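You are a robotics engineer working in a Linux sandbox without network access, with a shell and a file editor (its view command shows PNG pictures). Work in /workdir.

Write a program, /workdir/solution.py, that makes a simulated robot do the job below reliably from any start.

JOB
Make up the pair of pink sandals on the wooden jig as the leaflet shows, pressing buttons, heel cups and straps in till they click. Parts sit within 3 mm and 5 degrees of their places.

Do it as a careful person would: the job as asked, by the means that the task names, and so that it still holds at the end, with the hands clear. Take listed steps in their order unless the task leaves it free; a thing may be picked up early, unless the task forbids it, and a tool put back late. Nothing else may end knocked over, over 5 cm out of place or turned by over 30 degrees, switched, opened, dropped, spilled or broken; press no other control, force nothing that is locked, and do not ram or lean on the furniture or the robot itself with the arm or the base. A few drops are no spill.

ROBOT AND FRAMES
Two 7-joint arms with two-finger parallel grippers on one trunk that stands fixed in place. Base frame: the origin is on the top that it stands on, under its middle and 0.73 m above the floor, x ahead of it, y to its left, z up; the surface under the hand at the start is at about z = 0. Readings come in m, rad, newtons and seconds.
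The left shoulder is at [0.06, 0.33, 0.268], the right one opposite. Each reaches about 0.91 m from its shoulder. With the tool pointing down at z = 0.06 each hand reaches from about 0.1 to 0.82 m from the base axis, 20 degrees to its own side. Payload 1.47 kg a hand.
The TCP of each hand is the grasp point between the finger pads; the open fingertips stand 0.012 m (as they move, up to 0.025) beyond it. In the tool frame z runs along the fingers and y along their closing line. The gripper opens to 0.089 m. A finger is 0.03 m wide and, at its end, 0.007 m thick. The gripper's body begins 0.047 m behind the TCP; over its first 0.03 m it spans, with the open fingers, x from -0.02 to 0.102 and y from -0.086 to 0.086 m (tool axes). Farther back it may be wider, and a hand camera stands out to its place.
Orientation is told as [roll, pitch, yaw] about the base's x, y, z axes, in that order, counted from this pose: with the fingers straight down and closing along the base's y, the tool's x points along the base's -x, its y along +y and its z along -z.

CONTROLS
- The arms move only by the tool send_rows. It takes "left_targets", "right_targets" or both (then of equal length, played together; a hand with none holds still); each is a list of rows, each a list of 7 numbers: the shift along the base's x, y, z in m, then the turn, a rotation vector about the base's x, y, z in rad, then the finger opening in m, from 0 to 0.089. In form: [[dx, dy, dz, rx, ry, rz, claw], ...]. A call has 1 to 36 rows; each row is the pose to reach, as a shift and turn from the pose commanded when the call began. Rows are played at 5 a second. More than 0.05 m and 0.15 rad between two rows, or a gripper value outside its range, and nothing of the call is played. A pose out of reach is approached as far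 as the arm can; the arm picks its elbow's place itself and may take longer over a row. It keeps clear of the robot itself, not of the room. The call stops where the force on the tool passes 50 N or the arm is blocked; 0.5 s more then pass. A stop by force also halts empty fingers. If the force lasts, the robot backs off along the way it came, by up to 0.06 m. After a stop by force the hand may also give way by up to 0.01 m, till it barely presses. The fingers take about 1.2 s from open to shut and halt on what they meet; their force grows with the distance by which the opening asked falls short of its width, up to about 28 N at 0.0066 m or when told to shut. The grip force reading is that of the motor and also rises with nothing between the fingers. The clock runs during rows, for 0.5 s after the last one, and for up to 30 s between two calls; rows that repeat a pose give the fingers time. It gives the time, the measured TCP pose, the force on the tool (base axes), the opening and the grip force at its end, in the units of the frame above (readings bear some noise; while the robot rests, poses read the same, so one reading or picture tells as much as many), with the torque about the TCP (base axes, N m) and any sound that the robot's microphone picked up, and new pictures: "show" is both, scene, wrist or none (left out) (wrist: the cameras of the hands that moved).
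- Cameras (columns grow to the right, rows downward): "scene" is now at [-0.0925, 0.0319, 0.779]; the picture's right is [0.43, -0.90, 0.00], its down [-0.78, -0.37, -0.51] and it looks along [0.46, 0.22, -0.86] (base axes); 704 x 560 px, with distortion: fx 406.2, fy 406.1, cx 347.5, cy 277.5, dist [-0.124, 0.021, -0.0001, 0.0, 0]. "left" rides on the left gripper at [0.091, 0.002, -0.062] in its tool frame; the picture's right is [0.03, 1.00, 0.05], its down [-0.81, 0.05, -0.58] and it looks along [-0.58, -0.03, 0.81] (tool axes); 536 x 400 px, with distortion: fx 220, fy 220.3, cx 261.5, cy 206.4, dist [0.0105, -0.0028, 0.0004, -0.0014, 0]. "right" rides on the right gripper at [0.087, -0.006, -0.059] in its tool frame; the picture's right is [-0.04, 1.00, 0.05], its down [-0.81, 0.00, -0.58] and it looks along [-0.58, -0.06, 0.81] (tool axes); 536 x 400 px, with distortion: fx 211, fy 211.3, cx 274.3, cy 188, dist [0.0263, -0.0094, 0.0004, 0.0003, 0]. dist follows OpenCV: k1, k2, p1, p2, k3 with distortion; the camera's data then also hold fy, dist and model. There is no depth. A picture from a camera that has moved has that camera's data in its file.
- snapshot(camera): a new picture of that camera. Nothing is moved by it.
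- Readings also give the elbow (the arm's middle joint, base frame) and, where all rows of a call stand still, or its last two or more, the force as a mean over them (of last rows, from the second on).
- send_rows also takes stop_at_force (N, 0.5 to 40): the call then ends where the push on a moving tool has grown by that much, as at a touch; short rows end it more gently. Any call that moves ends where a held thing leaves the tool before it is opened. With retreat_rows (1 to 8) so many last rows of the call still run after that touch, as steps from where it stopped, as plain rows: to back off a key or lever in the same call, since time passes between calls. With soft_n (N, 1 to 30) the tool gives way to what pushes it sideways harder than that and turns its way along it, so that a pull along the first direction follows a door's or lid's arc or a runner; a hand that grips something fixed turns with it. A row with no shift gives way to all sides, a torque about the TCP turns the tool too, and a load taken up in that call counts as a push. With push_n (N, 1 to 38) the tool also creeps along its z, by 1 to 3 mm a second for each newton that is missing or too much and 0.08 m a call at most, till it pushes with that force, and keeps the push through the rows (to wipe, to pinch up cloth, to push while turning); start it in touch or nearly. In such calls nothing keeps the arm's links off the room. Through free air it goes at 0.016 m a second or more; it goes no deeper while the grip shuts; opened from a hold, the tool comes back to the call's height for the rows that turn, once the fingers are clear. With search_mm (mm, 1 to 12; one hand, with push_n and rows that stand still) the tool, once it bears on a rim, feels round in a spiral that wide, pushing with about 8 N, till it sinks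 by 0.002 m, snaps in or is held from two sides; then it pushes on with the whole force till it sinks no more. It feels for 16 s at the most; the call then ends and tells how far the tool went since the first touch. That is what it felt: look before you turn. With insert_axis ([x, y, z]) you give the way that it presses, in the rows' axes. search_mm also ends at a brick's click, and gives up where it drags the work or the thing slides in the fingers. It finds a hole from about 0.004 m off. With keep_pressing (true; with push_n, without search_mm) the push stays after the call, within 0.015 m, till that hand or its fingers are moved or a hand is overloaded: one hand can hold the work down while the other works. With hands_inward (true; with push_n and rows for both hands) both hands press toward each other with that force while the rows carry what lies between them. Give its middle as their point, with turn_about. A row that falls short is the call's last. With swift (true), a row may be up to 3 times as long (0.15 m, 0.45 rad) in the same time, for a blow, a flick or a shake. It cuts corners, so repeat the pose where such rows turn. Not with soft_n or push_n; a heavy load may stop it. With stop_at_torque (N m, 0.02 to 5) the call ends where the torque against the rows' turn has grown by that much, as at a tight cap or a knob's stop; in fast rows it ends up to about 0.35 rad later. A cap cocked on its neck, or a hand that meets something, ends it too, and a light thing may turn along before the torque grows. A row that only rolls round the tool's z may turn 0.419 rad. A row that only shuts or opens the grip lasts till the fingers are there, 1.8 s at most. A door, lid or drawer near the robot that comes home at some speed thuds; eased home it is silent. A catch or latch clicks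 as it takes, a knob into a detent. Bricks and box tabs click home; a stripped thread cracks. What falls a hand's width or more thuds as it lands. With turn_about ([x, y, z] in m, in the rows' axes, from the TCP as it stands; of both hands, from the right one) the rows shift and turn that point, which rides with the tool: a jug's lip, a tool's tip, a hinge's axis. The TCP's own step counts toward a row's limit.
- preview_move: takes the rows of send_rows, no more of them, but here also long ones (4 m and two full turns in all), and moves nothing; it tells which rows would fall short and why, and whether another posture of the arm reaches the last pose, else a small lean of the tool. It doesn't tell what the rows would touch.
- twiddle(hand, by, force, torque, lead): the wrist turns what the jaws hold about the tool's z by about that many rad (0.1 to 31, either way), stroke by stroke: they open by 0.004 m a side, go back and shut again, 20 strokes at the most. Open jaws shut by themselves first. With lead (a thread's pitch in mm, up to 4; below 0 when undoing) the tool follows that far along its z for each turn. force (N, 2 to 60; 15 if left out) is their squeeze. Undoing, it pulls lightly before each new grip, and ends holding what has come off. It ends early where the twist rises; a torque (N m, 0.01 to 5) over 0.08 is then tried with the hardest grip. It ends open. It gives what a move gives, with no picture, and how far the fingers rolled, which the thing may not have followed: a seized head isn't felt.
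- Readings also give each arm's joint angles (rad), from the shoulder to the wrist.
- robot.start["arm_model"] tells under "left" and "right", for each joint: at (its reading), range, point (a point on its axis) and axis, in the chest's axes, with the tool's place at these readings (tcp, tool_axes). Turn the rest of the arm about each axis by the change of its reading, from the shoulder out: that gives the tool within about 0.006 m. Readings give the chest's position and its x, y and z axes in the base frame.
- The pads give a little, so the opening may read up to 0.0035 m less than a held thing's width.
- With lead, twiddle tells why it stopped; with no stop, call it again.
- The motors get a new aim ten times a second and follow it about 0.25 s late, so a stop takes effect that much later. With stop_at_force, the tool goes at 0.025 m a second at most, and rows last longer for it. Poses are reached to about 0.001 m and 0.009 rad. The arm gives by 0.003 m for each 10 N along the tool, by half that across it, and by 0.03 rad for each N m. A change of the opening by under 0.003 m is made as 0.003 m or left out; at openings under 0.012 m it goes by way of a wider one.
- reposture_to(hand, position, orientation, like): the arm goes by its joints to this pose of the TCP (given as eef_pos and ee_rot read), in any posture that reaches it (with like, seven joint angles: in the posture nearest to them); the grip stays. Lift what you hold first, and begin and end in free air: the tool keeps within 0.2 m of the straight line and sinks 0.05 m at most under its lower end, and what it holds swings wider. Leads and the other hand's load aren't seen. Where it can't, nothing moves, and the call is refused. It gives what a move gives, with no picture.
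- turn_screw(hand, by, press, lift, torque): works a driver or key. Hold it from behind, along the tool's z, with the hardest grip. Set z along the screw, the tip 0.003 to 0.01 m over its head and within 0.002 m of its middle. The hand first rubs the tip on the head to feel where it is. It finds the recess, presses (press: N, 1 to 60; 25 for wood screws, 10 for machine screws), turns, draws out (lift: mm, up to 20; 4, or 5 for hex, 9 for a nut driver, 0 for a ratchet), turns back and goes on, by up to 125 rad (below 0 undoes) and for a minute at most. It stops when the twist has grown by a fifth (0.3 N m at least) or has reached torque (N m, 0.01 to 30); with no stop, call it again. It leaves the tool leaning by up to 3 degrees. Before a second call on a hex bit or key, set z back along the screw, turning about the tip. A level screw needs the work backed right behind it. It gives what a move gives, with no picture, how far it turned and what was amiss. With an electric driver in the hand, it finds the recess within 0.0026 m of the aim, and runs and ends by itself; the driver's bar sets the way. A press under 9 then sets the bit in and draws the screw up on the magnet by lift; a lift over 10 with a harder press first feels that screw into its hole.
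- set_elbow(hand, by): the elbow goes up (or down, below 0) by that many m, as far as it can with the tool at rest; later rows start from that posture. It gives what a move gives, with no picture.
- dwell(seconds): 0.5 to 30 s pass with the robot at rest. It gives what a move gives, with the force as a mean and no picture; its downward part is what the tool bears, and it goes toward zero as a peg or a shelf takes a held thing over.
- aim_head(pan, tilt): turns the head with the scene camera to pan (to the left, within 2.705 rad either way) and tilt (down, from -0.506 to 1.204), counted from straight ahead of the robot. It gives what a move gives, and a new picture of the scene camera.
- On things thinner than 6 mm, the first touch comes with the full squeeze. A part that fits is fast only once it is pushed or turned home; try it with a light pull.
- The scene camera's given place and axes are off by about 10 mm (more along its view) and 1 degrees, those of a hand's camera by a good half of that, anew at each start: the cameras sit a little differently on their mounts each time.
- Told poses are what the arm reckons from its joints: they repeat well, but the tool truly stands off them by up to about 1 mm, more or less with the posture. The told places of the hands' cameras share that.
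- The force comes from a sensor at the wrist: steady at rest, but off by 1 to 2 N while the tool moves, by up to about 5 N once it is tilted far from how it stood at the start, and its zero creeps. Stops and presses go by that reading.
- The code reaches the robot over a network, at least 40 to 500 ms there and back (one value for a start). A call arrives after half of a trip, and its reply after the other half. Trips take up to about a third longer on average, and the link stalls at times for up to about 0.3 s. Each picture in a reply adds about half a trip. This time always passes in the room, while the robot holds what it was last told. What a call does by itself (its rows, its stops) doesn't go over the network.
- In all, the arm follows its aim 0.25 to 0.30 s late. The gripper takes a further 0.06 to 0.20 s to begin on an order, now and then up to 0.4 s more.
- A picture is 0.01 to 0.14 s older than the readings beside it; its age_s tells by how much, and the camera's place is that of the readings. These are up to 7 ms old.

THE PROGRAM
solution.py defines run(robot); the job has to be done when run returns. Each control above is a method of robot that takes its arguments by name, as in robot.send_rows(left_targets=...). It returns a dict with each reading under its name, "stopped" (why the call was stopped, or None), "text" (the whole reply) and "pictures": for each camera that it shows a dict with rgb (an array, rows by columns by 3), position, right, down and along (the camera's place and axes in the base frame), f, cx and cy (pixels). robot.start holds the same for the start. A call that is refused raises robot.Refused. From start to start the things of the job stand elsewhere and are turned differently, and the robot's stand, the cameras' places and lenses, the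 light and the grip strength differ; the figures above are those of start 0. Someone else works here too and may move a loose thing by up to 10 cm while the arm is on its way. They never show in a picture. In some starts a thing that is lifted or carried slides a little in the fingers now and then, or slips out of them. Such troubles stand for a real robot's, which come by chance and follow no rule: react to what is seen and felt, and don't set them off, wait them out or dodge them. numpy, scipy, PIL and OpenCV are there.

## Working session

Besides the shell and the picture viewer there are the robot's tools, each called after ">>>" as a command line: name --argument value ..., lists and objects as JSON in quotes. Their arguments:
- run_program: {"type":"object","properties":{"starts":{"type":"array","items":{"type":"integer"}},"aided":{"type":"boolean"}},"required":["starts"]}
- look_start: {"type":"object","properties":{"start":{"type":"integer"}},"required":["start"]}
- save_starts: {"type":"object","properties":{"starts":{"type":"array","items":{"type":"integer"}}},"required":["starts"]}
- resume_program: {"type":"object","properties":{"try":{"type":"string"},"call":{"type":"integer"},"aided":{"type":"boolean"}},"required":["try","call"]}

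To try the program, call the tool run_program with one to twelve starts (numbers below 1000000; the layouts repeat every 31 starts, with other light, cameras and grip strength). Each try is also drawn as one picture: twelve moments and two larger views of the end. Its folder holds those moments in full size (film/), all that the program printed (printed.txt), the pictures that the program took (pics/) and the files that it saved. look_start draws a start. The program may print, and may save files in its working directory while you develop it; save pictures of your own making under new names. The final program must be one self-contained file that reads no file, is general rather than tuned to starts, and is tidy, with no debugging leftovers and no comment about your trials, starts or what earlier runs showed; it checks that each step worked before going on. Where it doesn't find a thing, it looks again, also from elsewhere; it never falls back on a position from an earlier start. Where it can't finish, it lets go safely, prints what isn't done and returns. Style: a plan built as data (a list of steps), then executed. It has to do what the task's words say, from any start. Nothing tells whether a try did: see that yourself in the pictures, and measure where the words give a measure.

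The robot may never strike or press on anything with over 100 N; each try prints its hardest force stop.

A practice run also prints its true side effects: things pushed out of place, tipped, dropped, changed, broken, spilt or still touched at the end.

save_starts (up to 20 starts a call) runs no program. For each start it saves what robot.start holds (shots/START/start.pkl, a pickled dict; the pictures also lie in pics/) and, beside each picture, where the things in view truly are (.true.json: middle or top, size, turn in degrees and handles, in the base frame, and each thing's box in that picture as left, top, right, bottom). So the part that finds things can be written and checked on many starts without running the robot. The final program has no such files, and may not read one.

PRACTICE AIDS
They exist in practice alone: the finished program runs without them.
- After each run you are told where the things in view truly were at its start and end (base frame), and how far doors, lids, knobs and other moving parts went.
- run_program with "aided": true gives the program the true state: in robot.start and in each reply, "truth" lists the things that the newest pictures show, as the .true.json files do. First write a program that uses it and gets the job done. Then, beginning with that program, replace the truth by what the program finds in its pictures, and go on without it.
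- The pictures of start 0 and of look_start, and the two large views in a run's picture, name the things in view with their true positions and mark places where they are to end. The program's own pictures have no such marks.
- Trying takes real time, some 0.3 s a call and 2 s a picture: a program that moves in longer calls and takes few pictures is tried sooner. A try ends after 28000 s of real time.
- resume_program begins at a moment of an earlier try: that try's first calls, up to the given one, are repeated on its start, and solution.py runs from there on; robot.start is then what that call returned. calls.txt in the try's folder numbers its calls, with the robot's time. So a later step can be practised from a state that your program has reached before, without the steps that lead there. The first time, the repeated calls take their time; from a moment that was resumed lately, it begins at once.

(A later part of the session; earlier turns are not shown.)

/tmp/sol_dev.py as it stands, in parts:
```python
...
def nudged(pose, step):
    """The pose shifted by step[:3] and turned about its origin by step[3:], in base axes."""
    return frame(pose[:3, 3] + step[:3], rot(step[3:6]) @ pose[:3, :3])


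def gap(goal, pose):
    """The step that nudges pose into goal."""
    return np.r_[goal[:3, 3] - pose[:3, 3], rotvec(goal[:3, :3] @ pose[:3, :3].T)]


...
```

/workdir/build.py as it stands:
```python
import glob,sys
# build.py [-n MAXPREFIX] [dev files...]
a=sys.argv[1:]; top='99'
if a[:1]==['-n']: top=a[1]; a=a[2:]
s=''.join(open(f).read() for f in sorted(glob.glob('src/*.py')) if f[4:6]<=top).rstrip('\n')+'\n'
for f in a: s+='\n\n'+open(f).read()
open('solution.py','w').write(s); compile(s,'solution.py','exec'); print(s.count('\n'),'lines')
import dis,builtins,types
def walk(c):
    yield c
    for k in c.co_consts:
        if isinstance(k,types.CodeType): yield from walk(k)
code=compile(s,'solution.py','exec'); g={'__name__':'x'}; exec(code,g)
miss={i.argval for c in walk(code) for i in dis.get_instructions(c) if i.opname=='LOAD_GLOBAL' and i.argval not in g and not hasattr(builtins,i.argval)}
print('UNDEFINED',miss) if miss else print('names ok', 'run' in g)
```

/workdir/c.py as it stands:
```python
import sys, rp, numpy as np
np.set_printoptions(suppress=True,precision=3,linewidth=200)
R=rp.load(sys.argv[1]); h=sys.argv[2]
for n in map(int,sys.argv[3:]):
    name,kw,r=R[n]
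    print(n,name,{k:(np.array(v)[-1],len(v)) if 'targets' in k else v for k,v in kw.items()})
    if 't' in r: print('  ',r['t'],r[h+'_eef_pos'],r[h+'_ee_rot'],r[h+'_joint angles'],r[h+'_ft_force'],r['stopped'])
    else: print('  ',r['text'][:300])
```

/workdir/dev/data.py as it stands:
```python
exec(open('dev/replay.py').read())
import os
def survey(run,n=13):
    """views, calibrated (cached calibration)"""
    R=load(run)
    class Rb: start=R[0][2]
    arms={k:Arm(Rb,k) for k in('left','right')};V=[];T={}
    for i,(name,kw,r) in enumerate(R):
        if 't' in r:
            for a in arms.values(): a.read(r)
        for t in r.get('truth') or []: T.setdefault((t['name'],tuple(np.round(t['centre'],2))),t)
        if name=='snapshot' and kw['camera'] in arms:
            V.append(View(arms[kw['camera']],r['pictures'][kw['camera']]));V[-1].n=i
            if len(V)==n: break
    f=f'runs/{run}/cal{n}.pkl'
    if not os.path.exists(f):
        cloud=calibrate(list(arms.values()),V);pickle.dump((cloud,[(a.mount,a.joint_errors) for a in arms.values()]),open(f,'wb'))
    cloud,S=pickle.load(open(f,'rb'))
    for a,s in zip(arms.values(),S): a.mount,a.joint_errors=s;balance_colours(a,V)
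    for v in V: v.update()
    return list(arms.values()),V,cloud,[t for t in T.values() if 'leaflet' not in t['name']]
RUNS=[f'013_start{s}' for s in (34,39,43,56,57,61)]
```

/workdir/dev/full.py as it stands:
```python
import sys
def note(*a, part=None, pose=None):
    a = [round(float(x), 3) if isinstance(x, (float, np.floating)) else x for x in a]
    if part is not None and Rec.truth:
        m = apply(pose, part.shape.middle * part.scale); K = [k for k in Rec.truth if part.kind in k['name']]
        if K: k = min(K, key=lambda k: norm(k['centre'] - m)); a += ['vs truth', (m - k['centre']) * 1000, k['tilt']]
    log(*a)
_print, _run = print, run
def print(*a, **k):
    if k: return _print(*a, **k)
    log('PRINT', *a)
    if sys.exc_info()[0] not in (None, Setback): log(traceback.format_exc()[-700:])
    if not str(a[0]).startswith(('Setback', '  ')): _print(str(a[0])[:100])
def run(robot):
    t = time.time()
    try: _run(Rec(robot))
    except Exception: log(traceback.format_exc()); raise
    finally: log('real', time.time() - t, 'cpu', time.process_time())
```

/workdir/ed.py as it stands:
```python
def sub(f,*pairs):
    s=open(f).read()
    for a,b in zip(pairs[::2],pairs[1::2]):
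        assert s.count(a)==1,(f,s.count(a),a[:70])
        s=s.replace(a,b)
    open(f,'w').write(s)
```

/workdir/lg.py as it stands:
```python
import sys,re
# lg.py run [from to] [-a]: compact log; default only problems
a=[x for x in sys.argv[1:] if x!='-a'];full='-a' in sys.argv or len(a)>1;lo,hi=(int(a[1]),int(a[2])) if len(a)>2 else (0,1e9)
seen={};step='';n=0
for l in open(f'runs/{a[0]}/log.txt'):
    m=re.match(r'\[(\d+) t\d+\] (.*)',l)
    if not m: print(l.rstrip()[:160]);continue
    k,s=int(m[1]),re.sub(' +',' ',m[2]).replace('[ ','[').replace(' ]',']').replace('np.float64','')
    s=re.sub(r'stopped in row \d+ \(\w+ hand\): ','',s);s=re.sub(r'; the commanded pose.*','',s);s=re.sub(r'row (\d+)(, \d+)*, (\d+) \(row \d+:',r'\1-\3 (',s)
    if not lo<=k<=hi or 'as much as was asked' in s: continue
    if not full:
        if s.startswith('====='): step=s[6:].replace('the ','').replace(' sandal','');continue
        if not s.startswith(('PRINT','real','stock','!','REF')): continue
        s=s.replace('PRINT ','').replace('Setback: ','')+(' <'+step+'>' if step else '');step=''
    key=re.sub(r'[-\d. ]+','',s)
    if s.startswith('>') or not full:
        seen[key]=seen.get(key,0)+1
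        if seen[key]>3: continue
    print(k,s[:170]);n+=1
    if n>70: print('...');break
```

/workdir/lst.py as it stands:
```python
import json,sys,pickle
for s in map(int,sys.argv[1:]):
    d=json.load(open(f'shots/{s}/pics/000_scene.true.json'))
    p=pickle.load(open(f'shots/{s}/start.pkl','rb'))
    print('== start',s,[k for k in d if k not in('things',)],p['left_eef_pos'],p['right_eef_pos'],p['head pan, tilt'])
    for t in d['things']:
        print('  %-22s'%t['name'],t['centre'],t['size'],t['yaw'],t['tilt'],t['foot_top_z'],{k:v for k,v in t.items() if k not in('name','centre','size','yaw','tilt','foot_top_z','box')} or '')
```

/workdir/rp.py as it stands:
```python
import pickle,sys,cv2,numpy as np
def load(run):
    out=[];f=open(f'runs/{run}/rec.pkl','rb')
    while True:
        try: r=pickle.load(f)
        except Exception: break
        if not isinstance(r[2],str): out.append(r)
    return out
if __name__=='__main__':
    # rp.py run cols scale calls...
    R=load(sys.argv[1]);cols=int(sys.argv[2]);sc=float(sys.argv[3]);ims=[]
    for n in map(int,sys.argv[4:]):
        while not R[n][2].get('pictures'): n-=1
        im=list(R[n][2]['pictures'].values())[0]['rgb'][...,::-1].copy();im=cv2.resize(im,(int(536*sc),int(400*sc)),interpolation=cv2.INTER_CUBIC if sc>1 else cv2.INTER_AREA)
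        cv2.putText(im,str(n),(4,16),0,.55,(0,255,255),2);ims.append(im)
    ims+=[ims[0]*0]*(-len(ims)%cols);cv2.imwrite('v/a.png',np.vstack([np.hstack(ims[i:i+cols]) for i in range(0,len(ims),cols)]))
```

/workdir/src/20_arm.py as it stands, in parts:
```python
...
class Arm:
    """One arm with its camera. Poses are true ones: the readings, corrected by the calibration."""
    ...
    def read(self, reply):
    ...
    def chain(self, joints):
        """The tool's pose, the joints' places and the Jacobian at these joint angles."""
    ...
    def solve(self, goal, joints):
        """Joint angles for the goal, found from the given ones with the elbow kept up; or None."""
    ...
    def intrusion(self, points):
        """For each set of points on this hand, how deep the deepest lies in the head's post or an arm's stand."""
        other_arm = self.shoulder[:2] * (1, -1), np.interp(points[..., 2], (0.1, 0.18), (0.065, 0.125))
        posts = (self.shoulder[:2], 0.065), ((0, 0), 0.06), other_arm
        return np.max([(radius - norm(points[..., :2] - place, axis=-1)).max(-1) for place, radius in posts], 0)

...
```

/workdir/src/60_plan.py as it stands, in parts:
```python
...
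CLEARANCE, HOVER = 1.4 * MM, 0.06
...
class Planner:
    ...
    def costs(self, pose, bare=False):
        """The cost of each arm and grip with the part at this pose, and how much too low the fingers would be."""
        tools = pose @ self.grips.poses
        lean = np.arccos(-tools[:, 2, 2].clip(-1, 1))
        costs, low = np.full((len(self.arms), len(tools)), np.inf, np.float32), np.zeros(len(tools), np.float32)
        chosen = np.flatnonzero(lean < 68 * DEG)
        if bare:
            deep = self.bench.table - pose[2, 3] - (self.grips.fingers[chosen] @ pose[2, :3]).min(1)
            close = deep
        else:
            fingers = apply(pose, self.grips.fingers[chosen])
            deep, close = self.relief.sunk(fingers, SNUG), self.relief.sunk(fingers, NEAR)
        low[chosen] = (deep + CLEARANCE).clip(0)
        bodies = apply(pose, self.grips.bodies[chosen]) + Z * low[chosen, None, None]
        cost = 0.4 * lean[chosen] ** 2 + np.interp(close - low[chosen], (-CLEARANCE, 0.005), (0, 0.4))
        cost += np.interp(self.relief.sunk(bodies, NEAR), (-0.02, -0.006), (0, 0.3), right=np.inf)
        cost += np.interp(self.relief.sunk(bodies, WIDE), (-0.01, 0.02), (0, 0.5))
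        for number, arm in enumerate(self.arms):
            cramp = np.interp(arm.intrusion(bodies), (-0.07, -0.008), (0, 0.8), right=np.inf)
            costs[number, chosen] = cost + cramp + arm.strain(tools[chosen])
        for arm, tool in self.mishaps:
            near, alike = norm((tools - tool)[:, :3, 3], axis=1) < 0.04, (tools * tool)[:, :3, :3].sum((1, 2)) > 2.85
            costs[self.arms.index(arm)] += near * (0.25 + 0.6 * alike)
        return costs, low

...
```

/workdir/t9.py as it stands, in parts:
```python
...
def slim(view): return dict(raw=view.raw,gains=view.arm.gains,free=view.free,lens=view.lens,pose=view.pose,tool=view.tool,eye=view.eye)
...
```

```bash
cd /workdir && python - <<'E'
from ed import sub
sub('src/60_plan.py',
'cramp = np.interp(arm.intrusion(bodies), (-0.07, -0.008), (0, 0.8), right=np.inf)',
'cramp = np.interp(arm.intrusion(bodies + Z * HOVER / 2), (-0.07, -0.011), (0, 0.8), right=np.inf)')
E
python build.py dev/rec.py dev/full.py; sleep 100; cat /tmp/bash_jobs.1000/5fa81ce07af7/stdout | tail -n +13 | cut -c1-700
```

```text
1894 lines
names ok True
013_start34 19s {} []
 | out l0>0 3.3 l0>0 1.4 | out l1>0 1.8 | mid l1>0 1.3 | mid l0>0 1.5 | foo l0>0 1.3 | foo l0>0 1.4 | but l30>30 3.1 l0>0 1.1 (4s) | but l15>15 3.4 l0>0 1.1 (4s) | but r15>15 3.7 l0>0 1.5 (4s) | but r14>15 4.1 (3s) | hee l1>0 1.6 | hee l0>0 2.0 | buc l1>0 4.5 l60>30 3.2 l0>0 1.1 (11s) | buc l60>30 3.2 l0>0 1.2 (5s) | flo l2>0 4.8 l60>30 3.2 l0>0 1.1 (9s) | flo l16>15 4.5 l60>30 3.3 l0>0 1.1 (9s)
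013_start39 23s {} []
 | out l15>15* 3.6 l0>0 1.6 | out l0>0 1.6 | mid l1>0 1.2 | mid l1>0 1.2 | foo l1>0 1.2 | foo l0>0 1.6 | but l0>0 1.4 | but l0>0 2.0 | but r15>15 2.8 l0>0 1.1 (4s) | but r1>0 1.9 | hee l1>0 2.0 | hee r0>0 1.2 | buc l14>15 6.1 l30>60 3.2 l0>0 1.1 (10s) | buc l1>0 1.8 | flo l16>15 5.0 l60>30 3.2 l0>0 1.1 (9s) | flo r1>0 4.3 l60>30 3.3 l0>0 1.1 (8s)
013_start43 54s {} []
 | out r0>0 1.1 | out l0>0 1.7 | mid r0>0 4.1 r0>0 1.6 | mid l1>0 1.1 | foo l15>15 3.4 l0>0 1.1 | foo l1>0 4.0 l0>0 1.1 | but r29>30 3.1 l0>0 1.1 (5s) | but r1>0 2.3 | but l29>30 4.2 r0>0 1.1 (4s) | but l0>0 1.2 | hee r0>0 1.5 | hee r30>30 3.2 l0>0 1.0 (5s) | buc l0>0 4.3 r60>30 3.3 l0>0 1.1 (12s) | buc r1>0 5.1 l60>30 3.4 l0>0 1.1 (12s) | flo l58>30 3.6 l0>0 1.1 (5s) | flo r2>0* 5.6 l60>30 3.3 l0>0 1.1 (10s)
013_start56 19s {} []
 | out r1>0 1.3 | out l1>0 1.3 | mid r0>0 1.4 | mid l1>0 3.1 l0>0 1.1 | foo l1>0 1.7 | foo r15>15 5.0 l0>0 1.1 | but r1>0 1.1 | but l0>0 1.1 | but l0>0 1.1 | but l0>0 1.1 | hee r30>30 2.8 l0>0 1.0 (4s) | hee r1>0* 3.8 r0>0 1.0 (4s) | buc l2>0 4.5 l60>30 3.4 l0>0 1.1 (9s) | buc r1>0 1.2 | flo l1>0 4.9 r60>30 3.4 l0>0 1.1 (8s) | flo r59>30 3.5 l0>0 1.1 (4s)
013_start57 15s {} [('button', np.float64(0.62))]
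 | out l1>0 1.3 | out l14>15 3.9 | mid l2>0 1.4 | mid l15>15 3.1 | foo l6>0 2.0 | foo l0>0 1.2 | but l0>0 1.5 | but l15>15 3.0 l0>0 1.3 (3s) | but l44>0 1.8 | but l29>30 5.7 l15>15 3.1 (5s) | hee l46>45 3.1 l0>0 1.3 (4s) | hee l15>15 4.5 l15>15 2.8 (7s) | buc l2>0 4.4 l30>60 3.3 l0>0 1.1 (8s) | buc l1>0 1.5 | flo l0>0 1.1 | flo l4>0 4.4 l60>30 3.3 l0>0 1.1 (7s)
013_start61 20s {} []
 | out l45>45* 4.7 l0>0 1.8 | out r14>15* 3.6 r0>0 1.1 | mid l1>0 1.2 | mid l1>0 1.6 | foo l1>0 1.1 | foo l1>0 1.1 | but l15>15 2.9 l0>0 1.1 (3s) | but r1>0 1.3 | but r29>30 3.2 l0>0 1.1 (3s) | but l1>0 1.1 | hee l0>0 1.0 | hee r1>0 1.0 | buc l2>0 5.3 l30>60 3.2 l0>0 1.1 (8s) | buc r30>60 3.4 l0>0 1.1 (4s) | flo l16>15 5.4 l60>30 3.2 l0>0 1.1 (7s) | flo l60>30 4.7 l0>0 1.1 (4s)
```

>>> run_program --starts '[106,107,108,109,110]' --aided true

```text
start 106: the program ran to its end; ended at 1081 s after 801 calls; force stops 0; side effects: none; picture: runs/034_start106/film.png
truly, at the start (base frame, m): left black outsole middle [0.332, -0.119, 0.011], turned 18.0 degrees; left cork midsole middle [0.296, 0.349, 0.0], turned 1.0 degrees; left cream footbed middle [0.332, 0.441, -0.002], turned -19.0 degrees; right black outsole middle [0.312, 0.263, 0.011], turned -12.0 degrees; right cork midsole middle [0.195, -0.218, 0.0], turned -11.0 degrees; right cream footbed middle [0.225, -0.338, -0.002], turned 4.0 degrees; teal cushion button middle [0.07, -0.047, -0.002], turned -48.0 degrees; teal cushion button middle [0.236, 0.215, -0.002], turned -66.0 degrees; pink heel cup middle [0.472, 0.263, 0.017], turned -4.0 degrees; pink buckle strap middle [0.593, 0.328, 0.002], turned 37.0 degrees; pink flower strap middle [0.616, 0.432, 0.003], turned 100.0 degrees; teal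 cushion button middle [0.151, -0.007, -0.002], turned 58.0 degrees; teal cushion button middle [0.183, 0.041, -0.002], turned -4.0 degrees; pink heel cup middle [0.544, -0.191, 0.013], turned -12.0 degrees; pink buckle strap middle [0.446, -0.21, 0.022], turned -4.0 degrees; pink flower strap middle [0.517, -0.317, 0.003], turned 173.0 degrees
truly, at the end (base frame, m): left black outsole middle [0.382, 0.127, 0.024], turned -3.0 degrees; left cork midsole middle [0.382, 0.127, 0.021], turned -3.0 degrees; left cream footbed middle [0.382, 0.127, 0.032], turned -3.0 degrees; right black outsole middle [0.376, 0.014, 0.024], turned -4.0 degrees; right cork midsole middle [0.375, 0.015, 0.021], turned -4.0 degrees; right cream footbed middle [0.375, 0.014, 0.032], turned -5.0 degrees; teal cushion button middle [0.321, 0.018, 0.041], turned -125.0 degrees; teal cushion button middle [0.328, 0.131, 0.041], turned 108.0 degrees; pink heel cup middle [0.328, 0.13, 0.049], turned -3.0 degrees; pink buckle strap middle [0.375, 0.131, 0.053], turned 177.0 degrees; pink flower strap middle [0.421, 0.125, 0.048], turned -3.0 degrees; teal cushion button middle [0.392, 0.013, 0.041], turned -17.0 degrees; teal cushion button middle [0.399, 0.126, 0.041], turned 15.0 degrees; pink heel cup middle [0.321, 0.018, 0.049], turned -5.0 degrees; pink buckle strap middle [0.368, 0.012, 0.053], turned -5.0 degrees; pink flower strap middle [0.414, 0.011, 0.048], turned -5.0 degrees
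Both sandals are made up.

start 107: the program ran to its end; ended at 588 s after 394 calls; force stops 0; side effects: none; picture: runs/034_start107/film.png
truly, at the start (base frame, m): left black outsole middle [0.196, 0.169, 0.011], turned 12.0 degrees; left cork midsole middle [0.279, 0.322, 0.0], turned -1.0 degrees; left cream footbed middle [0.209, 0.464, -0.002], turned -83.0 degrees; right black outsole middle [0.343, -0.171, 0.011], turned 8.0 degrees; right cork midsole middle [0.14, -0.192, 0.0], turned 23.0 degrees; right cream footbed middle [0.357, -0.358, -0.002], turned 14.0 degrees; teal cushion button middle [0.316, -0.256, -0.002], turned 81.0 degrees; teal cushion button middle [0.207, -0.015, -0.002], turned -95.0 degrees; pink heel cup middle [0.53, 0.365, 0.013], turned 164.0 degrees; pink buckle strap middle [0.413, 0.329, 0.022], turned 8.0 degrees; pink flower strap middle [0.3, 0.42, 0.003], turned -158.0 degrees; teal cushion button middle [0.14, -0.096, -0.002], turned 76.0 degrees; teal cushion button middle [0.252, -0.081, -0.002], turned 117.0 degrees; pink heel cup middle [0.473, -0.141, 0.017], turned 8.0 degrees; pink buckle strap middle [0.64, -0.264, 0.002], turned 24.0 degrees; pink flower strap middle [0.403, -0.255, 0.003], turned -123.0 degrees
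truly, at the end (base frame, m): left black outsole middle [0.359, 0.101, 0.024], turned 8.0 degrees; left cork midsole middle [0.359, 0.101, 0.021], turned 8.0 degrees; left cream footbed middle [0.209, 0.464, -0.002], turned -83.0 degrees; right black outsole middle [0.374, -0.011, 0.024], turned 8.0 degrees; right cork midsole middle [0.373, -0.011, 0.021], turned 8.0 degrees; right cream footbed middle [0.357, -0.358, -0.002], turned 14.0 degrees; teal cushion button middle [0.316, -0.256, -0.002], turned 81.0 degrees; teal cushion button middle [0.207, -0.015, -0.002], turned -95.0 degrees; pink heel cup middle [0.53, 0.365, 0.013], turned 164.0 degrees; pink buckle strap middle [0.413, 0.329, 0.022], turned 8.0 degrees; pink flower strap middle [0.3, 0.42, 0.003], turned -158.0 degrees; teal cushion button middle [0.14, -0.096, -0.002], turned 76.0 degrees; teal cushion button middle [0.252, -0.081, -0.002], turned 117.0 degrees; pink heel cup middle [0.473, -0.141, 0.017], turned 8.0 degrees; pink buckle strap middle [0.64, -0.264, 0.002], turned 24.0 degrees; pink flower strap middle [0.403, -0.255, 0.003], turned -123.0 degrees
Not done: place the footbed of the left sandal; place the footbed of the right sandal; place the but

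start 108: the program ran to its end; ended at 916 s after 771 calls; force stops 0; side effects: none; picture: runs/034_start108/film.png
truly, at the start (base frame, m): left black outsole middle [0.372, 0.558, 0.017], turned -6.0 degrees; left cork midsole middle [0.4, 0.769, 0.005], turned -5.0 degrees; left cream footbed middle [0.237, -0.007, 0.003], turned -13.0 degrees; right black outsole middle [0.289, 0.228, 0.017], turned -12.0 degrees; right cork midsole middle [0.368, 0.678, 0.005], turned 167.0 degrees; right cream footbed middle [0.329, 0.121, 0.003], turned 0.0 degrees; teal cushion button middle [0.154, 0.5, 0.003], turned -151.0 degrees; teal cushion button middle [0.179, 0.352, 0.003], turned -172.0 degrees; pink heel cup middle [0.531, 0.547, 0.024], turned -8.0 degrees; pink buckle strap middle [0.723, 0.626, 0.008], turned -29.0 degrees; pink flower strap middle [0.56, 0.726, 0.024], turned -8.0 degrees; teal cushion button middle [0.282, 0.512, 0.003], turned -80.0 degrees; teal cushion button middle [0.185, 0.159, 0.003], turned -179.0 degrees; pink heel cup middle [0.584, 0.079, 0.02], turned 54.0 degrees; pink buckle strap middle [0.445, -0.093, 0.008], turned 149.0 degrees; pink flower strap middle [0.596, -0.045, 0.008], turned 76.0 degrees
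truly, at the end (base frame, m): left black outsole middle [0.434, 0.432, 0.032], turned -7.0 degrees; left cork midsole middle [0.434, 0.432, 0.029], turned -7.0 degrees; left cream footbed middle [0.434, 0.432, 0.04], turned -7.0 degrees; right black outsole middle [0.418, 0.308, 0.032], turned -8.0 degrees; right cork midsole middle [0.418, 0.308, 0.029], turned -7.0 degrees; right cream footbed middle [0.417, 0.308, 0.04], turned -8.0 degrees; teal cushion button middle [0.453, 0.43, 0.05], turned 103.0 degrees; pink heel cup middle [0.374, 0.44, 0.059], turned -7.0 degrees; pink buckle strap middle [0.427, 0.436, 0.065], turned -8.0 degrees; pink flower strap middle [0.477, 0.426, 0.059], turned 173.0 degrees; teal cushion button middle [0.374, 0.441, 0.05], turned -16.0 degrees; pink heel cup middle [0.358, 0.316, 0.059], turned -8.0 degrees; pink buckle strap middle [0.41, 0.306, 0.065], turned -9.0 degrees; pink flower strap middle [0.461, 0.302, 0.059], turned -8.0 degrees; finisher leaflet middle [0.555, -0.438, 0.131], turned -98.0 degrees; brass burnishing disc middle [0.414, -0.242, 0.006], turned -96.0 degrees
Both sandals are made up.

start 109: the program ran to its end; ended at 1304 s after 901 calls; force stops 0; side effects: none; picture: runs/034_start109/film.png
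truly, at the start (base frame, m): left black outsole middle [0.41, 0.46, 0.015], turned 8.0 degrees; left cork midsole middle [0.417, 0.564, 0.004], turned 5.0 degrees; left cream footbed middle [0.304, 0.711, 0.002], turned -177.0 degrees; right black outsole middle [0.359, 0.128, 0.015], turned -4.0 degrees; right cork midsole middle [0.275, -0.12, 0.004], turned -19.0 degrees; right cream footbed middle [0.281, 0.0, 0.002], turned -20.0 degrees; teal cushion button middle [0.149, 0.241, 0.003], turned -42.0 degrees; teal cushion button middle [0.265, 0.474, 0.003], turned -13.0 degrees; pink heel cup middle [0.545, 0.48, 0.022], turned -8.0 degrees; pink buckle strap middle [0.642, 0.544, 0.007], turned -60.0 degrees; pink flower strap middle [0.661, 0.663, 0.008], turned 155.0 degrees; teal cushion button middle [0.203, 0.377, 0.003], turned 53.0 degrees; teal cushion button middle [0.293, 0.28, 0.003], turned -11.0 degrees; pink heel cup middle [0.487, 0.089, 0.022], turned -8.0 degrees; pink buckle strap middle [0.481, 0.012, 0.027], turned -8.0 degrees; pink flower strap middle [0.526, -0.171, 0.008], turned 68.0 degrees
truly, at the end (base frame, m): left black outsole middle [0.445, 0.351, 0.028], turned -8.0 degrees; left cork midsole middle [0.444, 0.351, 0.026], turned -8.0 degrees; left cream footbed middle [0.444, 0.351, 0.036], turned -9.0 degrees; right black outsole middle [0.429, 0.24, 0.028], turned -9.0 degrees; right cork midsole middle [0.43, 0.24, 0.026], turned -9.0 degrees; right cream footbed middle [0.429, 0.24, 0.036], turned -9.0 degrees; teal cushion button middle [0.39, 0.36, 0.045], turned -13.0 degrees; pink heel cup middle [0.391, 0.36, 0.053], turned -9.0 degrees; pink buckle strap middle [0.438, 0.355, 0.058], turned 172.0 degrees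; pink flower strap middle [0.483, 0.345, 0.053], turned 172.0 degrees; teal cushion button middle [0.462, 0.349, 0.045], turned -43.0 degrees; pink heel cup middle [0.375, 0.248, 0.053], turned -10.0 degrees; pink buckle strap middle [0.422, 0.238, 0.058], turned -9.0 degrees; pink flower strap middle [0.468, 0.234, 0.053], turned -9.0 degrees; finisher leaflet middle [0.554, -0.514, 0.138], turned -98.0 degrees; steel flange middle [0.225, -0.483, 0.003], turned -80.0 degrees
Both sandals are made up.

start 110: the program ran to its end; ended at 862 s after 681 calls; force stops 0; side effects: none; picture: runs/034_start110/film.png
truly, at the start (base frame, m): left black outsole middle [0.448, 0.567, 0.017], turned -8.0 degrees; left cork midsole middle [0.507, 0.767, 0.006], turned 168.0 degrees; left cream footbed middle [0.391, 0.67, 0.004], turned 4.0 degrees; right black outsole middle [0.384, 0.212, 0.017], turned -15.0 degrees; right cork midsole middle [0.37, 0.115, 0.006], turned -18.0 degrees; right cream footbed middle [0.255, 0.01, 0.004], turned -5.0 degrees; teal cushion button middle [0.245, 0.344, 0.004], turned -2.0 degrees; teal cushion button middle [0.268, 0.566, 0.004], turned 29.0 degrees; pink heel cup middle [0.603, 0.561, 0.024], turned -11.0 degrees; pink buckle strap middle [0.752, 0.612, 0.008], turned -27.0 degrees; pink flower strap middle [0.771, 0.707, 0.009], turned -82.0 degrees; teal cushion button middle [0.321, 0.408, 0.004], turned -120.0 degrees; teal cushion button middle [0.237, 0.439, 0.004], turned 74.0 degrees; pink heel cup middle [0.659, -0.004, 0.02], turned -1.0 degrees; pink buckle strap middle [0.677, 0.087, 0.008], turned 152.0 degrees; pink flower strap middle [0.143, 0.198, 0.009], turned -124.0 degrees
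truly, at the end (base frame, m): left black outsole middle [0.499, 0.445, 0.031], turned -11.0 degrees; left cork midsole middle [0.499, 0.446, 0.028], turned -11.0 degrees; left cream footbed middle [0.499, 0.446, 0.039], turned -11.0 degrees; right black outsole middle [0.476, 0.329, 0.031], turned -11.0 degrees; right cork midsole middle [0.476, 0.329, 0.028], turned -11.0 degrees; right cream footbed middle [0.476, 0.329, 0.039], turned -12.0 degrees; pink heel cup middle [0.443, 0.457, 0.057], turned -11.0 degrees; pink buckle strap middle [0.752, 0.612, 0.008], turned -27.0 degrees; pink flower strap middle [0.771, 0.707, 0.009], turned -82.0 degrees; teal cushion button middle [0.494, 0.325, 0.049], turned -58.0 degrees; teal cushion button middle [0.516, 0.442, 0.049], turned -12.0 degrees; pink heel cup middle [0.42, 0.34, 0.057], turned -12.0 degrees; pink buckle strap middle [0.677, 0.087, 0.008], turned 152.0 degrees; pink flower strap middle [0.143, 0.198, 0.009], turned -124.0 degrees; finisher leaflet middle [0.56, -0.429, 0.126], turned -101.0 degrees; brass burnishing disc middle [0.455, -0.251, 0.008], turned -161.0 degrees
Not done: place the buckle strap of the left sandal; press the buckle strap of the left sandal; plac
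```

```bash
cd /workdir && for s in 106 107 108 109 110; do echo == $s; python lg.py 034_start$s; done; grep -l Error runs/034*/log.txt; grep -h route runs/034*/log.txt | awk '{print $4}' | sort -n | tail -12 | xargs
```

```text
== 106
53 stock -0.006 163.651 Counter() [('buckle strap', (0.55))] <place outsole of left>
87 stock -0.006 163.516 Counter() [('buckle strap', (0.51))]
479 ! slid heel cup 0.402 0.596 [-2.65 0.11 2.39 -0.12 -58.71 -3.49] <place heel cup of left>
505 ! slid heel cup 0.478 0.739 [0.21 -0.14 -3.22 -4.81 8.75 0.37]
555 ! slid heel cup 0.422 0.575 [-4.46 0.55 4.18 1.47 -51.38 -3.97] <place heel cup of right>
560 ! slid heel cup 0.321 0.629 [3.33 0.09 -3.45 4.69 19.13 -12.61]
563 ! miss heel cup (0, 0)
801 Both sandals are made up. <press flower strap of right>
801 real 1124.7165942192078 cpu 107.795767835
== 107
53 stock -0.006 164.982 Counter({('heel cup', 0): 1}) [('outsole', (0.56)), ('flower strap', (0.57)), ('buckle strap', (0.53))] <place outsole of left>
96 stock -0.007 165.123 Counter() [('button', (0.58)), ('flower strap', (0.57)), ('buckle strap', (0.55))]
161 the right arm finds no way up <place midsole of left>
165 the right arm finds no way up <place midsole of left>
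269 the footbed seems to leave no room for the fingers <place footbed of left>
282 the footbed seems to leave no room for the fingers <place footbed of left>
294 the footbed seems to leave no room for the fingers <place footbed of left>
394 Not done: place the footbed of the left sandal; place the footbed of the right sandal; place the button of the left sandal; press the button of the left sandal; place the
394 real 558.7287030220032 cpu 76.475410172
== 108
52 stock -0.004 183.102 Counter() [] <place outsole of left>
96 stock -0.002 182.779 Counter() [('flower strap', (0.55))]
148 ! slid outsole 0.526 0.682 [0.22 0.4 0.8 8.2 -6.31 10.76] <place outsole of right>
691 the arm was blocked (forearm on something outside) <place flower strap of right>
693 the arm was blocked
771 Both sandals are made up. <press flower strap of right>
771 real 991.9106523990631 cpu 102.041829882
== 109
52 stock -0.004 165.136 Counter() [('button', (0.59))] <place outsole of left>
96 stock -0.003 165.023 Counter() [('buckle strap', (0.52))]
120 the outsole wasn't where it was expected <place outsole of left>
269 ! miss footbed (0, 0) <place footbed of left>
325 the held thing left the tool <place button of left>
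547 ! miss button (0, 0) <place button of right>
840 the arm was blocked (forearm on something outside) <place flower strap of right>
901 Both sandals are made up. <press flower strap of right>
901 real 1295.2868025302887 cpu 118.84413788
== 110
52 stock -0.003 174.071 Counter() [('heel cup', (0.52))] <place outsole of left>
89 stock -0.001 172.902 Counter() [('heel cup', (0.57))]
249 ! miss footbed (0, 0) <place footbed of right>
469 the arm fell short <place heel cup of right>
506 ! slid heel cup 0.496 0.631 [-8.52 -0.19 3.22 10.27 81.24 -9.12] <place heel cup of right>
513 ! miss heel cup (0, 0)
517 ! miss heel cup (-1, 0)
524 ! miss heel cup (1, 0)
550 the heel cup didn't go onto its seat
578 ! miss heel cup (0, 0) <place heel cup of right>
597 the buckle strap seems to leave no room for the fingers <place buckle strap of left>
605 the buckle strap seems to leave no room for the fingers <place buckle strap of left>
613 the buckle strap seems to leave no room for the fingers <place buckle strap of left>
681 Not done: place the buckle strap of the left sandal; press the buckle strap of the left sandal; place the buckle strap of the right sandal; press the buckle strap of the 
681 real 966.3227756023407 cpu 134.133402306
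0.16 0.16 0.16 0.162 0.163 0.164 0.167 0.181 0.182 0.19 0.206 0.321
```

```bash
cd /workdir; cat t19.py t20.py dev/again.py; python lg.py 034_start108 680 700; python lg.py 034_start109 832 846
```

```text
exec(open('dev/again.py').read())
import copy
run=sys.argv[1];OUT=[]
def hook(F):
    t=Planner.transfer
    Arm.__getstate__=lambda s:{k:v for k,v in s.__dict__.items() if k!='robot'}
    def tr(self,seat):
        r=t(self,seat)
        if r is None: print(F.n,'NONE',self.part.middle*1000);pickle.dump((self.bench,self.arms,self.part,seat,LAST[0]),open(f'/tmp/stuck{F.n}.pkl','wb'))
        return r
    Planner.transfer=tr
    ts=Bench.take_stock;LAST=[0];TR={}
    def t2(self,views,lo,hi):
        LAST[0]=list(views);old=list(self.parts);ts(self,views,lo,hi)
        T=[k for r in F.R[max(0,F.i-60):F.i+1] if r[0]=='snapshot' for k in r[2]['truth']];o=[]
        for p in self.parts:
            if p in old: continue
            e=min([p.middle-k['centre'] for k in T if p.kind in k['name']],key=norm,default=np.ones(3))
            o.append((p.kind,p.score,p.evidence/(p.score-.35),e*1000))
            if norm(e)>.0035 or len(views)<7: print(F.n,len(views),p.kind,round(p.score,2),round(o[-1][2]),(e*1000).round(1))
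        OUT.append((F.n,len(views),o))
    Bench.take_stock=t2
_p=print
def print(*a):
    if not str(a[0]).startswith('Setback'): _p(*a)
again(run,hook);pickle.dump(OUT,open(f'/tmp/finds_{sys.argv[1]}.pkl','wb'))
import pickle
exec(open('solution.py').read().split('\n\nimport pickle, time, traceback')[0])
np.set_printoptions(suppress=True,precision=3,linewidth=200)
def note(*a,**k): pass
b,arms,p,seat,S=pickle.load(open('/tmp/stuck.pkl','rb'));print(list(S),p.middle,p.score,apply(inv(b.jig.pose),p.middle))
P=Planner(b,arms,p,[]);G=P.grips
c,low=P.costs(p.pose);tools=p.pose@G.poses;lean=np.arccos(-tools[:,2,2].clip(-1,1))/DEG
for w in sorted(set(G.widths)):
  for a in (0,1):
    m=(G.widths==w)&(lean<68);k=np.flatnonzero(m&np.isfinite(c[a]));k=sorted(k,key=lambda i:c[a,i]+low[i]*1000)[:2]
    print(round(w*1000),a,m.sum(),[(round(lean[i]),round(float(c[a,i]),2),round(float(low[i])*1000.,1)) for i in k])
r=P.relief;cc=b.grid.cells(p.middle);im=cv2.applyColorMap((np.sqrt(r.levels[SNUG]/.1)*255).clip(0,255).astype(np.uint8),cv2.COLORMAP_JET)
for q in b.grid.cells(p.skin): im[*q]=255
im=cv2.resize(im[cc[0]-40:cc[0]+40,cc[1]-40:cc[1]+40][::-1,::-1],(330,330),interpolation=0)
V=S[max(S)];ims=[]
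for v in best_views(V,p.middle,2):
    u=v.project(p.middle);ims.append(cv2.resize(cv2.getRectSubPix(v.raw[...,::-1].copy(),(110,110),tuple(map(float,u))),(330,330),interpolation=2))
cv2.imwrite('v/a.png',np.hstack([im]+ims))
import pickle,os,sys,time,numpy as np
from rp import load
np.set_printoptions(suppress=True,precision=2,linewidth=200)
class Done(BaseException): pass
class Fake:
    class Refused(Exception): pass
    def __init__(s,run,upto=1e9): s.R=load(run);s.start=s.R[0][2];s.i=0;s.n=0;s.upto=upto;s.truth=None
    def __getattr__(s,name):
        def call(**kw):
            s.i+=1
            if s.i>=len(s.R) or s.n>=s.upto: raise Done
            nm,_,r=s.R[s.i]
            if nm!=name: print('DIVERGED at',s.n,nm,name);raise Done
            if isinstance(r,str): raise s.Refused(r)
            s.n+=1
            if r.get('pictures'): s.truth=r.get('truth')
            return r
        return call
def again(run,hook=None,upto=1e9,src=None):
    """replays; returns (globals, maker, fake)"""
    s=open(src or f'runs/{run}/solution.py').read().split('\n\nimport pickle, time, traceback')[0]
    g=sys.modules['__main__'].__dict__;keep=g.get('note');exec(s,g);g['note']=keep or (lambda *a,**k:None);F=Fake(run,upto);M=[]
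    init=g['Maker'].__init__
    def i2(self,r): init(self,r);M.append(self)
    g['Maker'].__init__=i2
    if hook: hook(F)
    try: g['run'](F)
    except Done: pass
    return M[0],F
683 down [0.3 0.75 0.34 -3.92 -4.09 1.56] [0. 0.7 0.1]
685 grip 63.92 64.4 [0.3 0.5 0.4]
688 held flower strap 0.463 0.506 [0.42 -0.39 -0.14 1.54 9.03 -14.49]
689 route 0.127 flower strap
691  > the right forearm leant on something, up to 46 N | hardest press of base, trunk or arm so far: 35 N | the arm was blocked (forearm on something outside)
691 PRINT Setback: the arm was blocked (forearm on something outside)
692 route 0.135 flower strap
693  > the right forearm leant on something, up to 35 N | hardest press of base, trunk or arm so far: 35 N | the arm was blocked
693 PRINT Setback: the arm was blocked
694  > the right forearm leant on something, up to 33 N | hardest press of base, trunk or arm so far: 35 N
695  > the right forearm leant on something, up to 25 N | hardest press of base, trunk or arm so far: 35 N
696  > the right forearm leant on something, up to 37 N | hardest press of base, trunk or arm so far: 37 N
697  > the right forearm leant on something, up to 40 N | hardest press of base, trunk or arm so far: 39 N
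699  > hardest press of base, trunk or arm so far: 39 N
700  > hardest press of base, trunk or arm so far: 39 N
832 held flower strap 0.746 0.79 [-0.57 0.47 0.54 0.48 -13.26 2.83]
834 set -2.0 [0.7 -0.06 0.42 0.39 -3.59 0.97] [-0.2 -0.5 0.5]
838 confirm flower strap 0.799 177 [0.36 0.06 -0.15 -2.58 -4.06 1.92] vs truth [-0.23 0.04 -0.75] 88
838 transfer flower strap right False 3.504 [0.37 0.1 0.01] [0.37 0.1 0.] 0.058 59.725 30.0
840  > the right forearm leant on something, up to 25 N | the arm was blocked (forearm on something outside)
840 PRINT Setback: the arm was blocked (forearm on something outside)
840 ===== place the flower strap of the right sandal
840 transfer flower strap left False 3.936 [0.37 0.1 0.01] [0.37 0.1 0.] 0.058 29.725 60.0
845 confirm flower strap 0.667 155 [-0.81 -0.21 0.06 -0.06 -4.99 -1.56] vs truth [-1.05 -0.18 -0.63] 88
```

```bash
cd /workdir && python c.py 034_start108 right 686 689 690 691 693 697 699; python c.py 034_start109 right 837 839 840; grep -h "transfer" runs/034_start108/log.txt | tail -4; (OMP_NUM_THREADS=1 timeout 200 python t19.py 034_start107 | head -8 &  OMP_NUM_THREADS=1 timeout 200 python t19.py 034_start110 | head -8; wait); ls /tmp/stuck*
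```

```text
686 send_rows {'right_targets': (array([-0.   ,  0.   ,  0.012,  0.001,  0.   , -0.   ,  0.056]), 3)}
   808.6 [0.5957, -0.0462, 0.038] [0.005, -0.489, 1.323] [-2.117, -0.749, 2.405, 1.847, 1.344, 0.845, 1.295] [-0.4, 0.3, -0.3] None
689 preview_move {'right_targets': (array([-0.224,  0.199, -0.006,  1.219, -2.838,  2.592,  0.056]), 18)}
   every row is in reach
690 send_rows {'right_targets': (array([-0.259,  0.16 ,  0.01 ,  1.219, -2.838,  2.592,  0.056]), 36)}
   817.8 [0.3381, 0.1134, 0.0712] [-0.024, 1.042, -0.555] [-0.321, 1.475, 1.323, 1.754, -0.417, 1.124, -1.607] [1.1, 1.3, 1.1] None
691 send_rows {'right_targets': (array([ 0.034,  0.039, -0.016, -0.001, -0.001,  0.001,  0.056]), 2)}
   819.5 [0.3596, 0.1132, 0.0688] [-0.031, 1.04, -0.562] [-0.291, 1.478, 1.318, 1.663, -0.403, 1.178, -1.632] [0.7, 1.8, 1.2] stopped in row 2 (right hand): the arm was blocked (forearm on something outside); the commanded pose is now the measured one
693 send_rows {'right_targets': (array([ 0.222, -0.161,  0.013, -1.312,  2.675, -2.641,  0.056]), 36)}
   821.0 [0.3301, 0.0818, 0.08] [-0.022, 1.026, -0.604] [-0.463, 1.424, 1.33, 1.925, -0.421, 1.052, -1.578] [-0.5, 1.4, 1.0] stopped in row 4 (right hand): the arm was blocked; the commanded pose is now the measured one
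697 send_rows {'right_targets': (array([-0.001,  0.001,  0.051,  0.002, -0.002, -0.   ,  0.074]), 7)}
   828.2 [0.33, 0.0829, 0.0785] [-0.018, 1.021, -0.606] [-0.459, 1.415, 1.323, 1.93, -0.414, 1.038, -1.583] [0.5, 1.3, 1.1] None
699 send_rows {'right_targets': (array([ 0.004,  0.019,  0.072, -0.419, -0.687,  0.06 ,  0.074]), 6)}
   830.1 [0.3336, 0.1022, 0.1504] [0.0, 0.218, -0.526] [-0.239, 0.813, 1.405, 1.943, -0.66, 1.114, -1.203] [0.0, 0.4, 0.1] None
837 send_rows {'right_targets': (array([-0.   ,  0.   ,  0.05 , -0.001,  0.   ,  0.   ,  0.068]), 6)}
   1201.9 [0.3643, 0.1064, 0.0725] [0.004, 0.01, -0.517] [-0.065, 0.897, 1.223, 1.909, -0.963, 1.087, -1.056] [0.1, -0.2, -0.3] None
839 preview_move {'right_targets': (array([ 0.014, -0.007,  0.011,  0.509,  0.896, -0.003,  0.088]), 8)}
   every row is in reach
840 send_rows {'right_targets': (array([ 0.014, -0.007,  0.011,  0.509,  0.896, -0.003,  0.088]), 8)}
   1210.1 [0.3756, 0.1111, 0.0817] [0.004, 0.812, -0.512] [-0.264, 1.335, 1.326, 1.684, -0.506, 1.168, -1.56] [-1.0, -1.4, -0.3] stopped in row 8 (right hand): the arm was blocked (forearm on something outside); the commanded pose is now the measured one
[642 t749] transfer flower strap left True 1.105 [0.56 0.73 0.02] [0.48 0.43 0.04] 0.064 0.319 0.064
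[674 t787] transfer flower strap right False 3.469 [ 0.6  -0.05  0.01] [0.36 0.16 0.01] 0.064 28.16 60.0
[710 t844] transfer flower strap right False 3.896 [0.3  0.1  0.01] [0.36 0.16 0.01] 0.064 28.665 60.0
[731 t875] transfer flower strap left True 1.086 [0.36 0.16 0.02] [0.46 0.3  0.04] 0.064 0.126 0.106
53 12 outsole 0.56 449 [ 0.7 -2.2 13.5]
269 NONE [208.42 463.24  -2.08]
282 3 footbed 0.82 725 [-0.7 -0.7 -0.4]
282 NONE [208.33 463.3   -2.36]
294 3 footbed 0.82 720 [-0.6 -0.9 -0.3]
294 NONE [208.39 463.14  -2.28]
306 3 footbed 0.82 727 [-0.7 -0.8 -0.4]
306 NONE [208.32 463.24  -2.41]
52 12 midsole 0.61 363 [ 2.5  2.7 -4.1]
597 NONE [752.34 612.29   9.21]
605 2 buckle strap 0.68 191 [1.1 0.8 0.5]
605 NONE [753.11 612.83   8.46]
613 2 buckle strap 0.65 189 [0.1 0.1 4.4]
613 NONE [752.08 612.1   12.45]
621 2 buckle strap 0.59 193 [-0.9 -0.5  9.5]
621 NONE [751.14 611.52  17.5 ]
/tmp/stuck.pkl
/tmp/stuck1079.pkl
/tmp/stuck1266.pkl
/tmp/stuck1460.pkl
/tmp/stuck269.pkl
/tmp/stuck282.pkl
/tmp/stuck294.pkl
/tmp/stuck306.pkl
/tmp/stuck318.pkl
/tmp/stuck330.pkl
/tmp/stuck342.pkl
/tmp/stuck354.pkl
/tmp/stuck366.pkl
/tmp/stuck378.pkl
/tmp/stuck597.pkl
/tmp/stuck605.pkl
/tmp/stuck613.pkl
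/tmp/stuck621.pkl
/tmp/stuck629.pkl
/tmp/stuck637.pkl
/tmp/stuck645.pkl
/tmp/stuck653.pkl
/tmp/stuck661.pkl
/tmp/stuck669.pkl
/tmp/stuck995.pkl
```

```bash
cd /workdir && OMP_NUM_THREADS=1 python t26.py '034*' >/dev/null; cat > t30.py <<'E'
# collect long moves: (arm, start joints, aims, end joints)
exec(open('dev/data.py').read())
Arm.__getstate__=lambda s:{k:v for k,v in s.__dict__.items() if k!='robot'}
D=[]
for d in sorted(glob.glob('runs/0[23]*')):
    if not os.path.exists(d+'/slim.pkl'): continue
    R=pickle.load(open(d+'/slim.pkl','rb'))
    class Rb: start=pickle.load(open(d+'/rec.pkl','rb'))[2]
    arms={k:Arm(Rb,k) for k in('left','right')}
    for n,(name,kw,r) in enumerate(R):
        if name=='send_rows':
            a=arms['left' if 'left_targets' in kw else 'right'];rows=np.array(kw[a.name+'_targets']);q0=a.joints;T=a.chain(q0)[0];a.read(r)
            if not a.stopped: D.append((a,q0,np.array([nudged(T,x[:6]) for x in rows]),a.joints,d[5:],n))
        if name=='reposture_to': arms[kw['hand']].read(r)
pickle.dump(D,open('/tmp/moves.pkl','wb'));print(len(D))
E
OMP_NUM_THREADS=1 python t30.py; cat > t31.py <<'E'
exec(open('dev/data.py').read())
D=pickle.load(open('/tmp/moves.pkl','rb'))
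def sim(a,q,aims,W):
    q=q.copy()
    for g in aims:
        for _ in range(2):
            t,_,J=a.chain(q);q=(q+W*(J.T@np.linalg.solve(J*W@J.T+1e-5*np.eye(6),gap(g,t)))).clip(*(a.limits+[[-.07],[.07]]))
    return q
def null(a,q):
    n=np.linalg.svd(a.chain(q)[2])[2][-1];return n*np.sign(n[2])
out=[]
for a,q0,aims,q1,run,n in D[::7]:
    q=sim(a,q0,aims,np.ones(7));out.append((len(aims),abs(q1-q0).max(),(q1-q)@null(a,q1)))
out=np.array(out)
for lo,hi in((0,.02),(.02,.1),(.1,.4),(.4,1),(1,2),(2,9)):
    m=(out[:,1]>=lo)&(out[:,1]<hi);print(lo,hi,m.sum(),np.percentile(abs(out[m,2]),[25,50,75,90,100]).round(3).tolist())
E
OMP_NUM_THREADS=1 python t31.py
```

```text
8960
0 0.02 624 [0.0, 0.0, 0.001, 0.001, 0.026]
0.02 0.1 243 [0.002, 0.004, 0.008, 0.02, 0.057]
0.1 0.4 160 [0.004, 0.01, 0.02, 0.041, 0.22]
0.4 1 114 [0.009, 0.02, 0.038, 0.067, 0.215]
1 2 94 [0.016, 0.034, 0.059, 0.16, 1.038]
2 9 45 [0.015, 0.032, 0.069, 0.132, 0.523]
```

```bash
cd /workdir; sed -i "s|open('/tmp/stuck.pkl','rb'));print(list(S),|open(f'/tmp/stuck{sys.argv[1]}.pkl','rb'));print(|; s|^import pickle|import pickle,sys|; s|V=S\[max(S)\]|V=S|; s|v/a.png'|v/a%s.png'%sys.argv[2]|" t20.py && OMP_NUM_THREADS=1 python t20.py 269 1;  OMP_NUM_THREADS=1 python t20.py 597 2; python -c "
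import cv2,numpy as np
cv2.imwrite('v/a.png',np.vstack([cv2.imread(f'v/a{i}.png') for i in (1,2)]))"
```

```text
[ 0.208  0.463 -0.002] 0.7807263877106092 [-0.098  0.436  0.005]
51 0 54 [(15, 0.45, 11.4), (15, 0.64, 11.4)]
51 1 54 [(60, 1.77, 15.0), (60, 1.43, 24.9)]
52 0 68 [(15, 0.98, 4.1), (15, 1.06, 4.1)]
52 1 68 []
66 0 54 [(30, 1.05, 2.8), (45, 0.75, 6.2)]
66 1 54 [(60, 1.84, 15.8)]
[0.752 0.612 0.009] 0.6096500746431405 [0.216 0.272 0.01 ]
4 0 94 []
4 1 94 []
19 0 0 []
19 1 0 []
45 0 444 []
45 1 444 []
60 0 108 []
60 1 108 []
```

View /workdir/v/a.png

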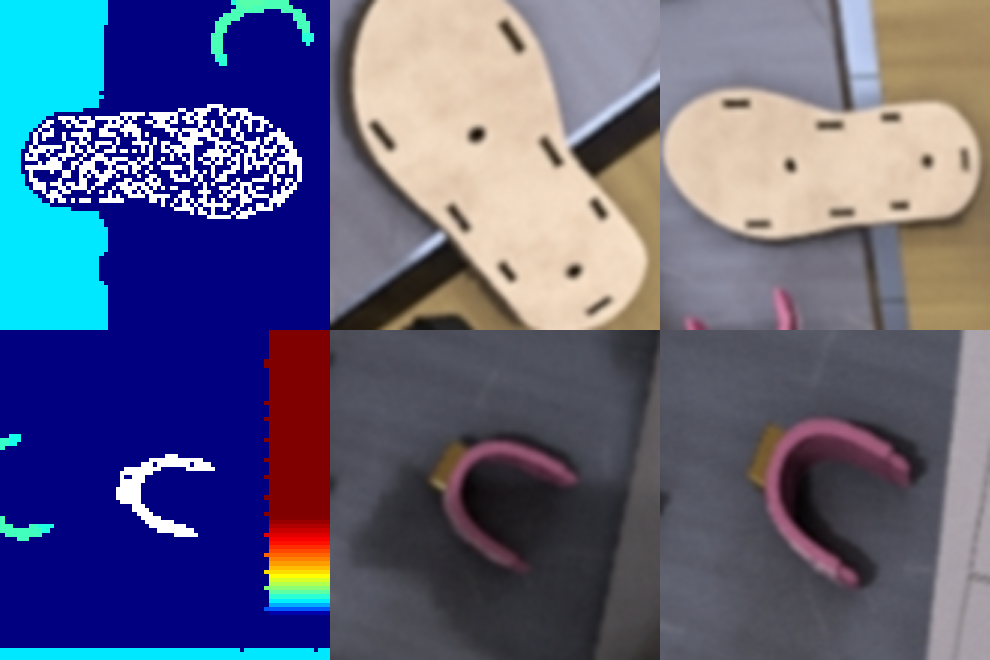

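```bash
cd /workdir && python lst.py 17 | cut -c1-150 | grep -v "sole\|button\|footbed"; cat > t32.py <<'E'
import json,glob,numpy as np,cv2,pickle
im=np.full((700,1000,3),255,np.uint8);J=[]
for s in range(31):
    P={}
    for f in glob.glob(f'shots/{s}/pics/*.true.json'):
        for k in json.load(open(f))['things']: P[k['name'],tuple(k['centre'])]=k
    L=[k for k in P.values() if 'leaflet' in k['name'] and 'finisher' not in k['name'] or 'jig' in k['name']]
    if s<2: print(L)
E
python t32.py
```

```text
== start 17 ['time_s'] [0.4331, 0.4723, 0.2953] [0.4626, 0.0079, 0.3506] [0.382, 0.974]
  pink heel cup          [0.603, 0.561, 0.024] [0.046, 0.045, 0.041] -11.0 0 [0.004, 0.045] 
  pink buckle strap      [0.752, 0.612, 0.008] [0.019, 0.045, 0.052] -27.0 90 [-0.001, 0.018] 
  pink flower strap      [0.771, 0.707, 0.009] [0.021, 0.061, 0.041] -82.0 88 [-0.002, 0.02] 
  pink heel cup          [0.659, -0.004, 0.02] [0.046, 0.045, 0.041] -1.0 0 [-0.001, 0.04] 
  pink buckle strap      [0.677, 0.087, 0.008] [0.019, 0.045, 0.052] 152.0 90 [-0.001, 0.018] 
  pink flower strap      [0.143, 0.198, 0.009] [0.021, 0.061, 0.041] -124.0 88 [-0.002, 0.02] 
[]
[]
```

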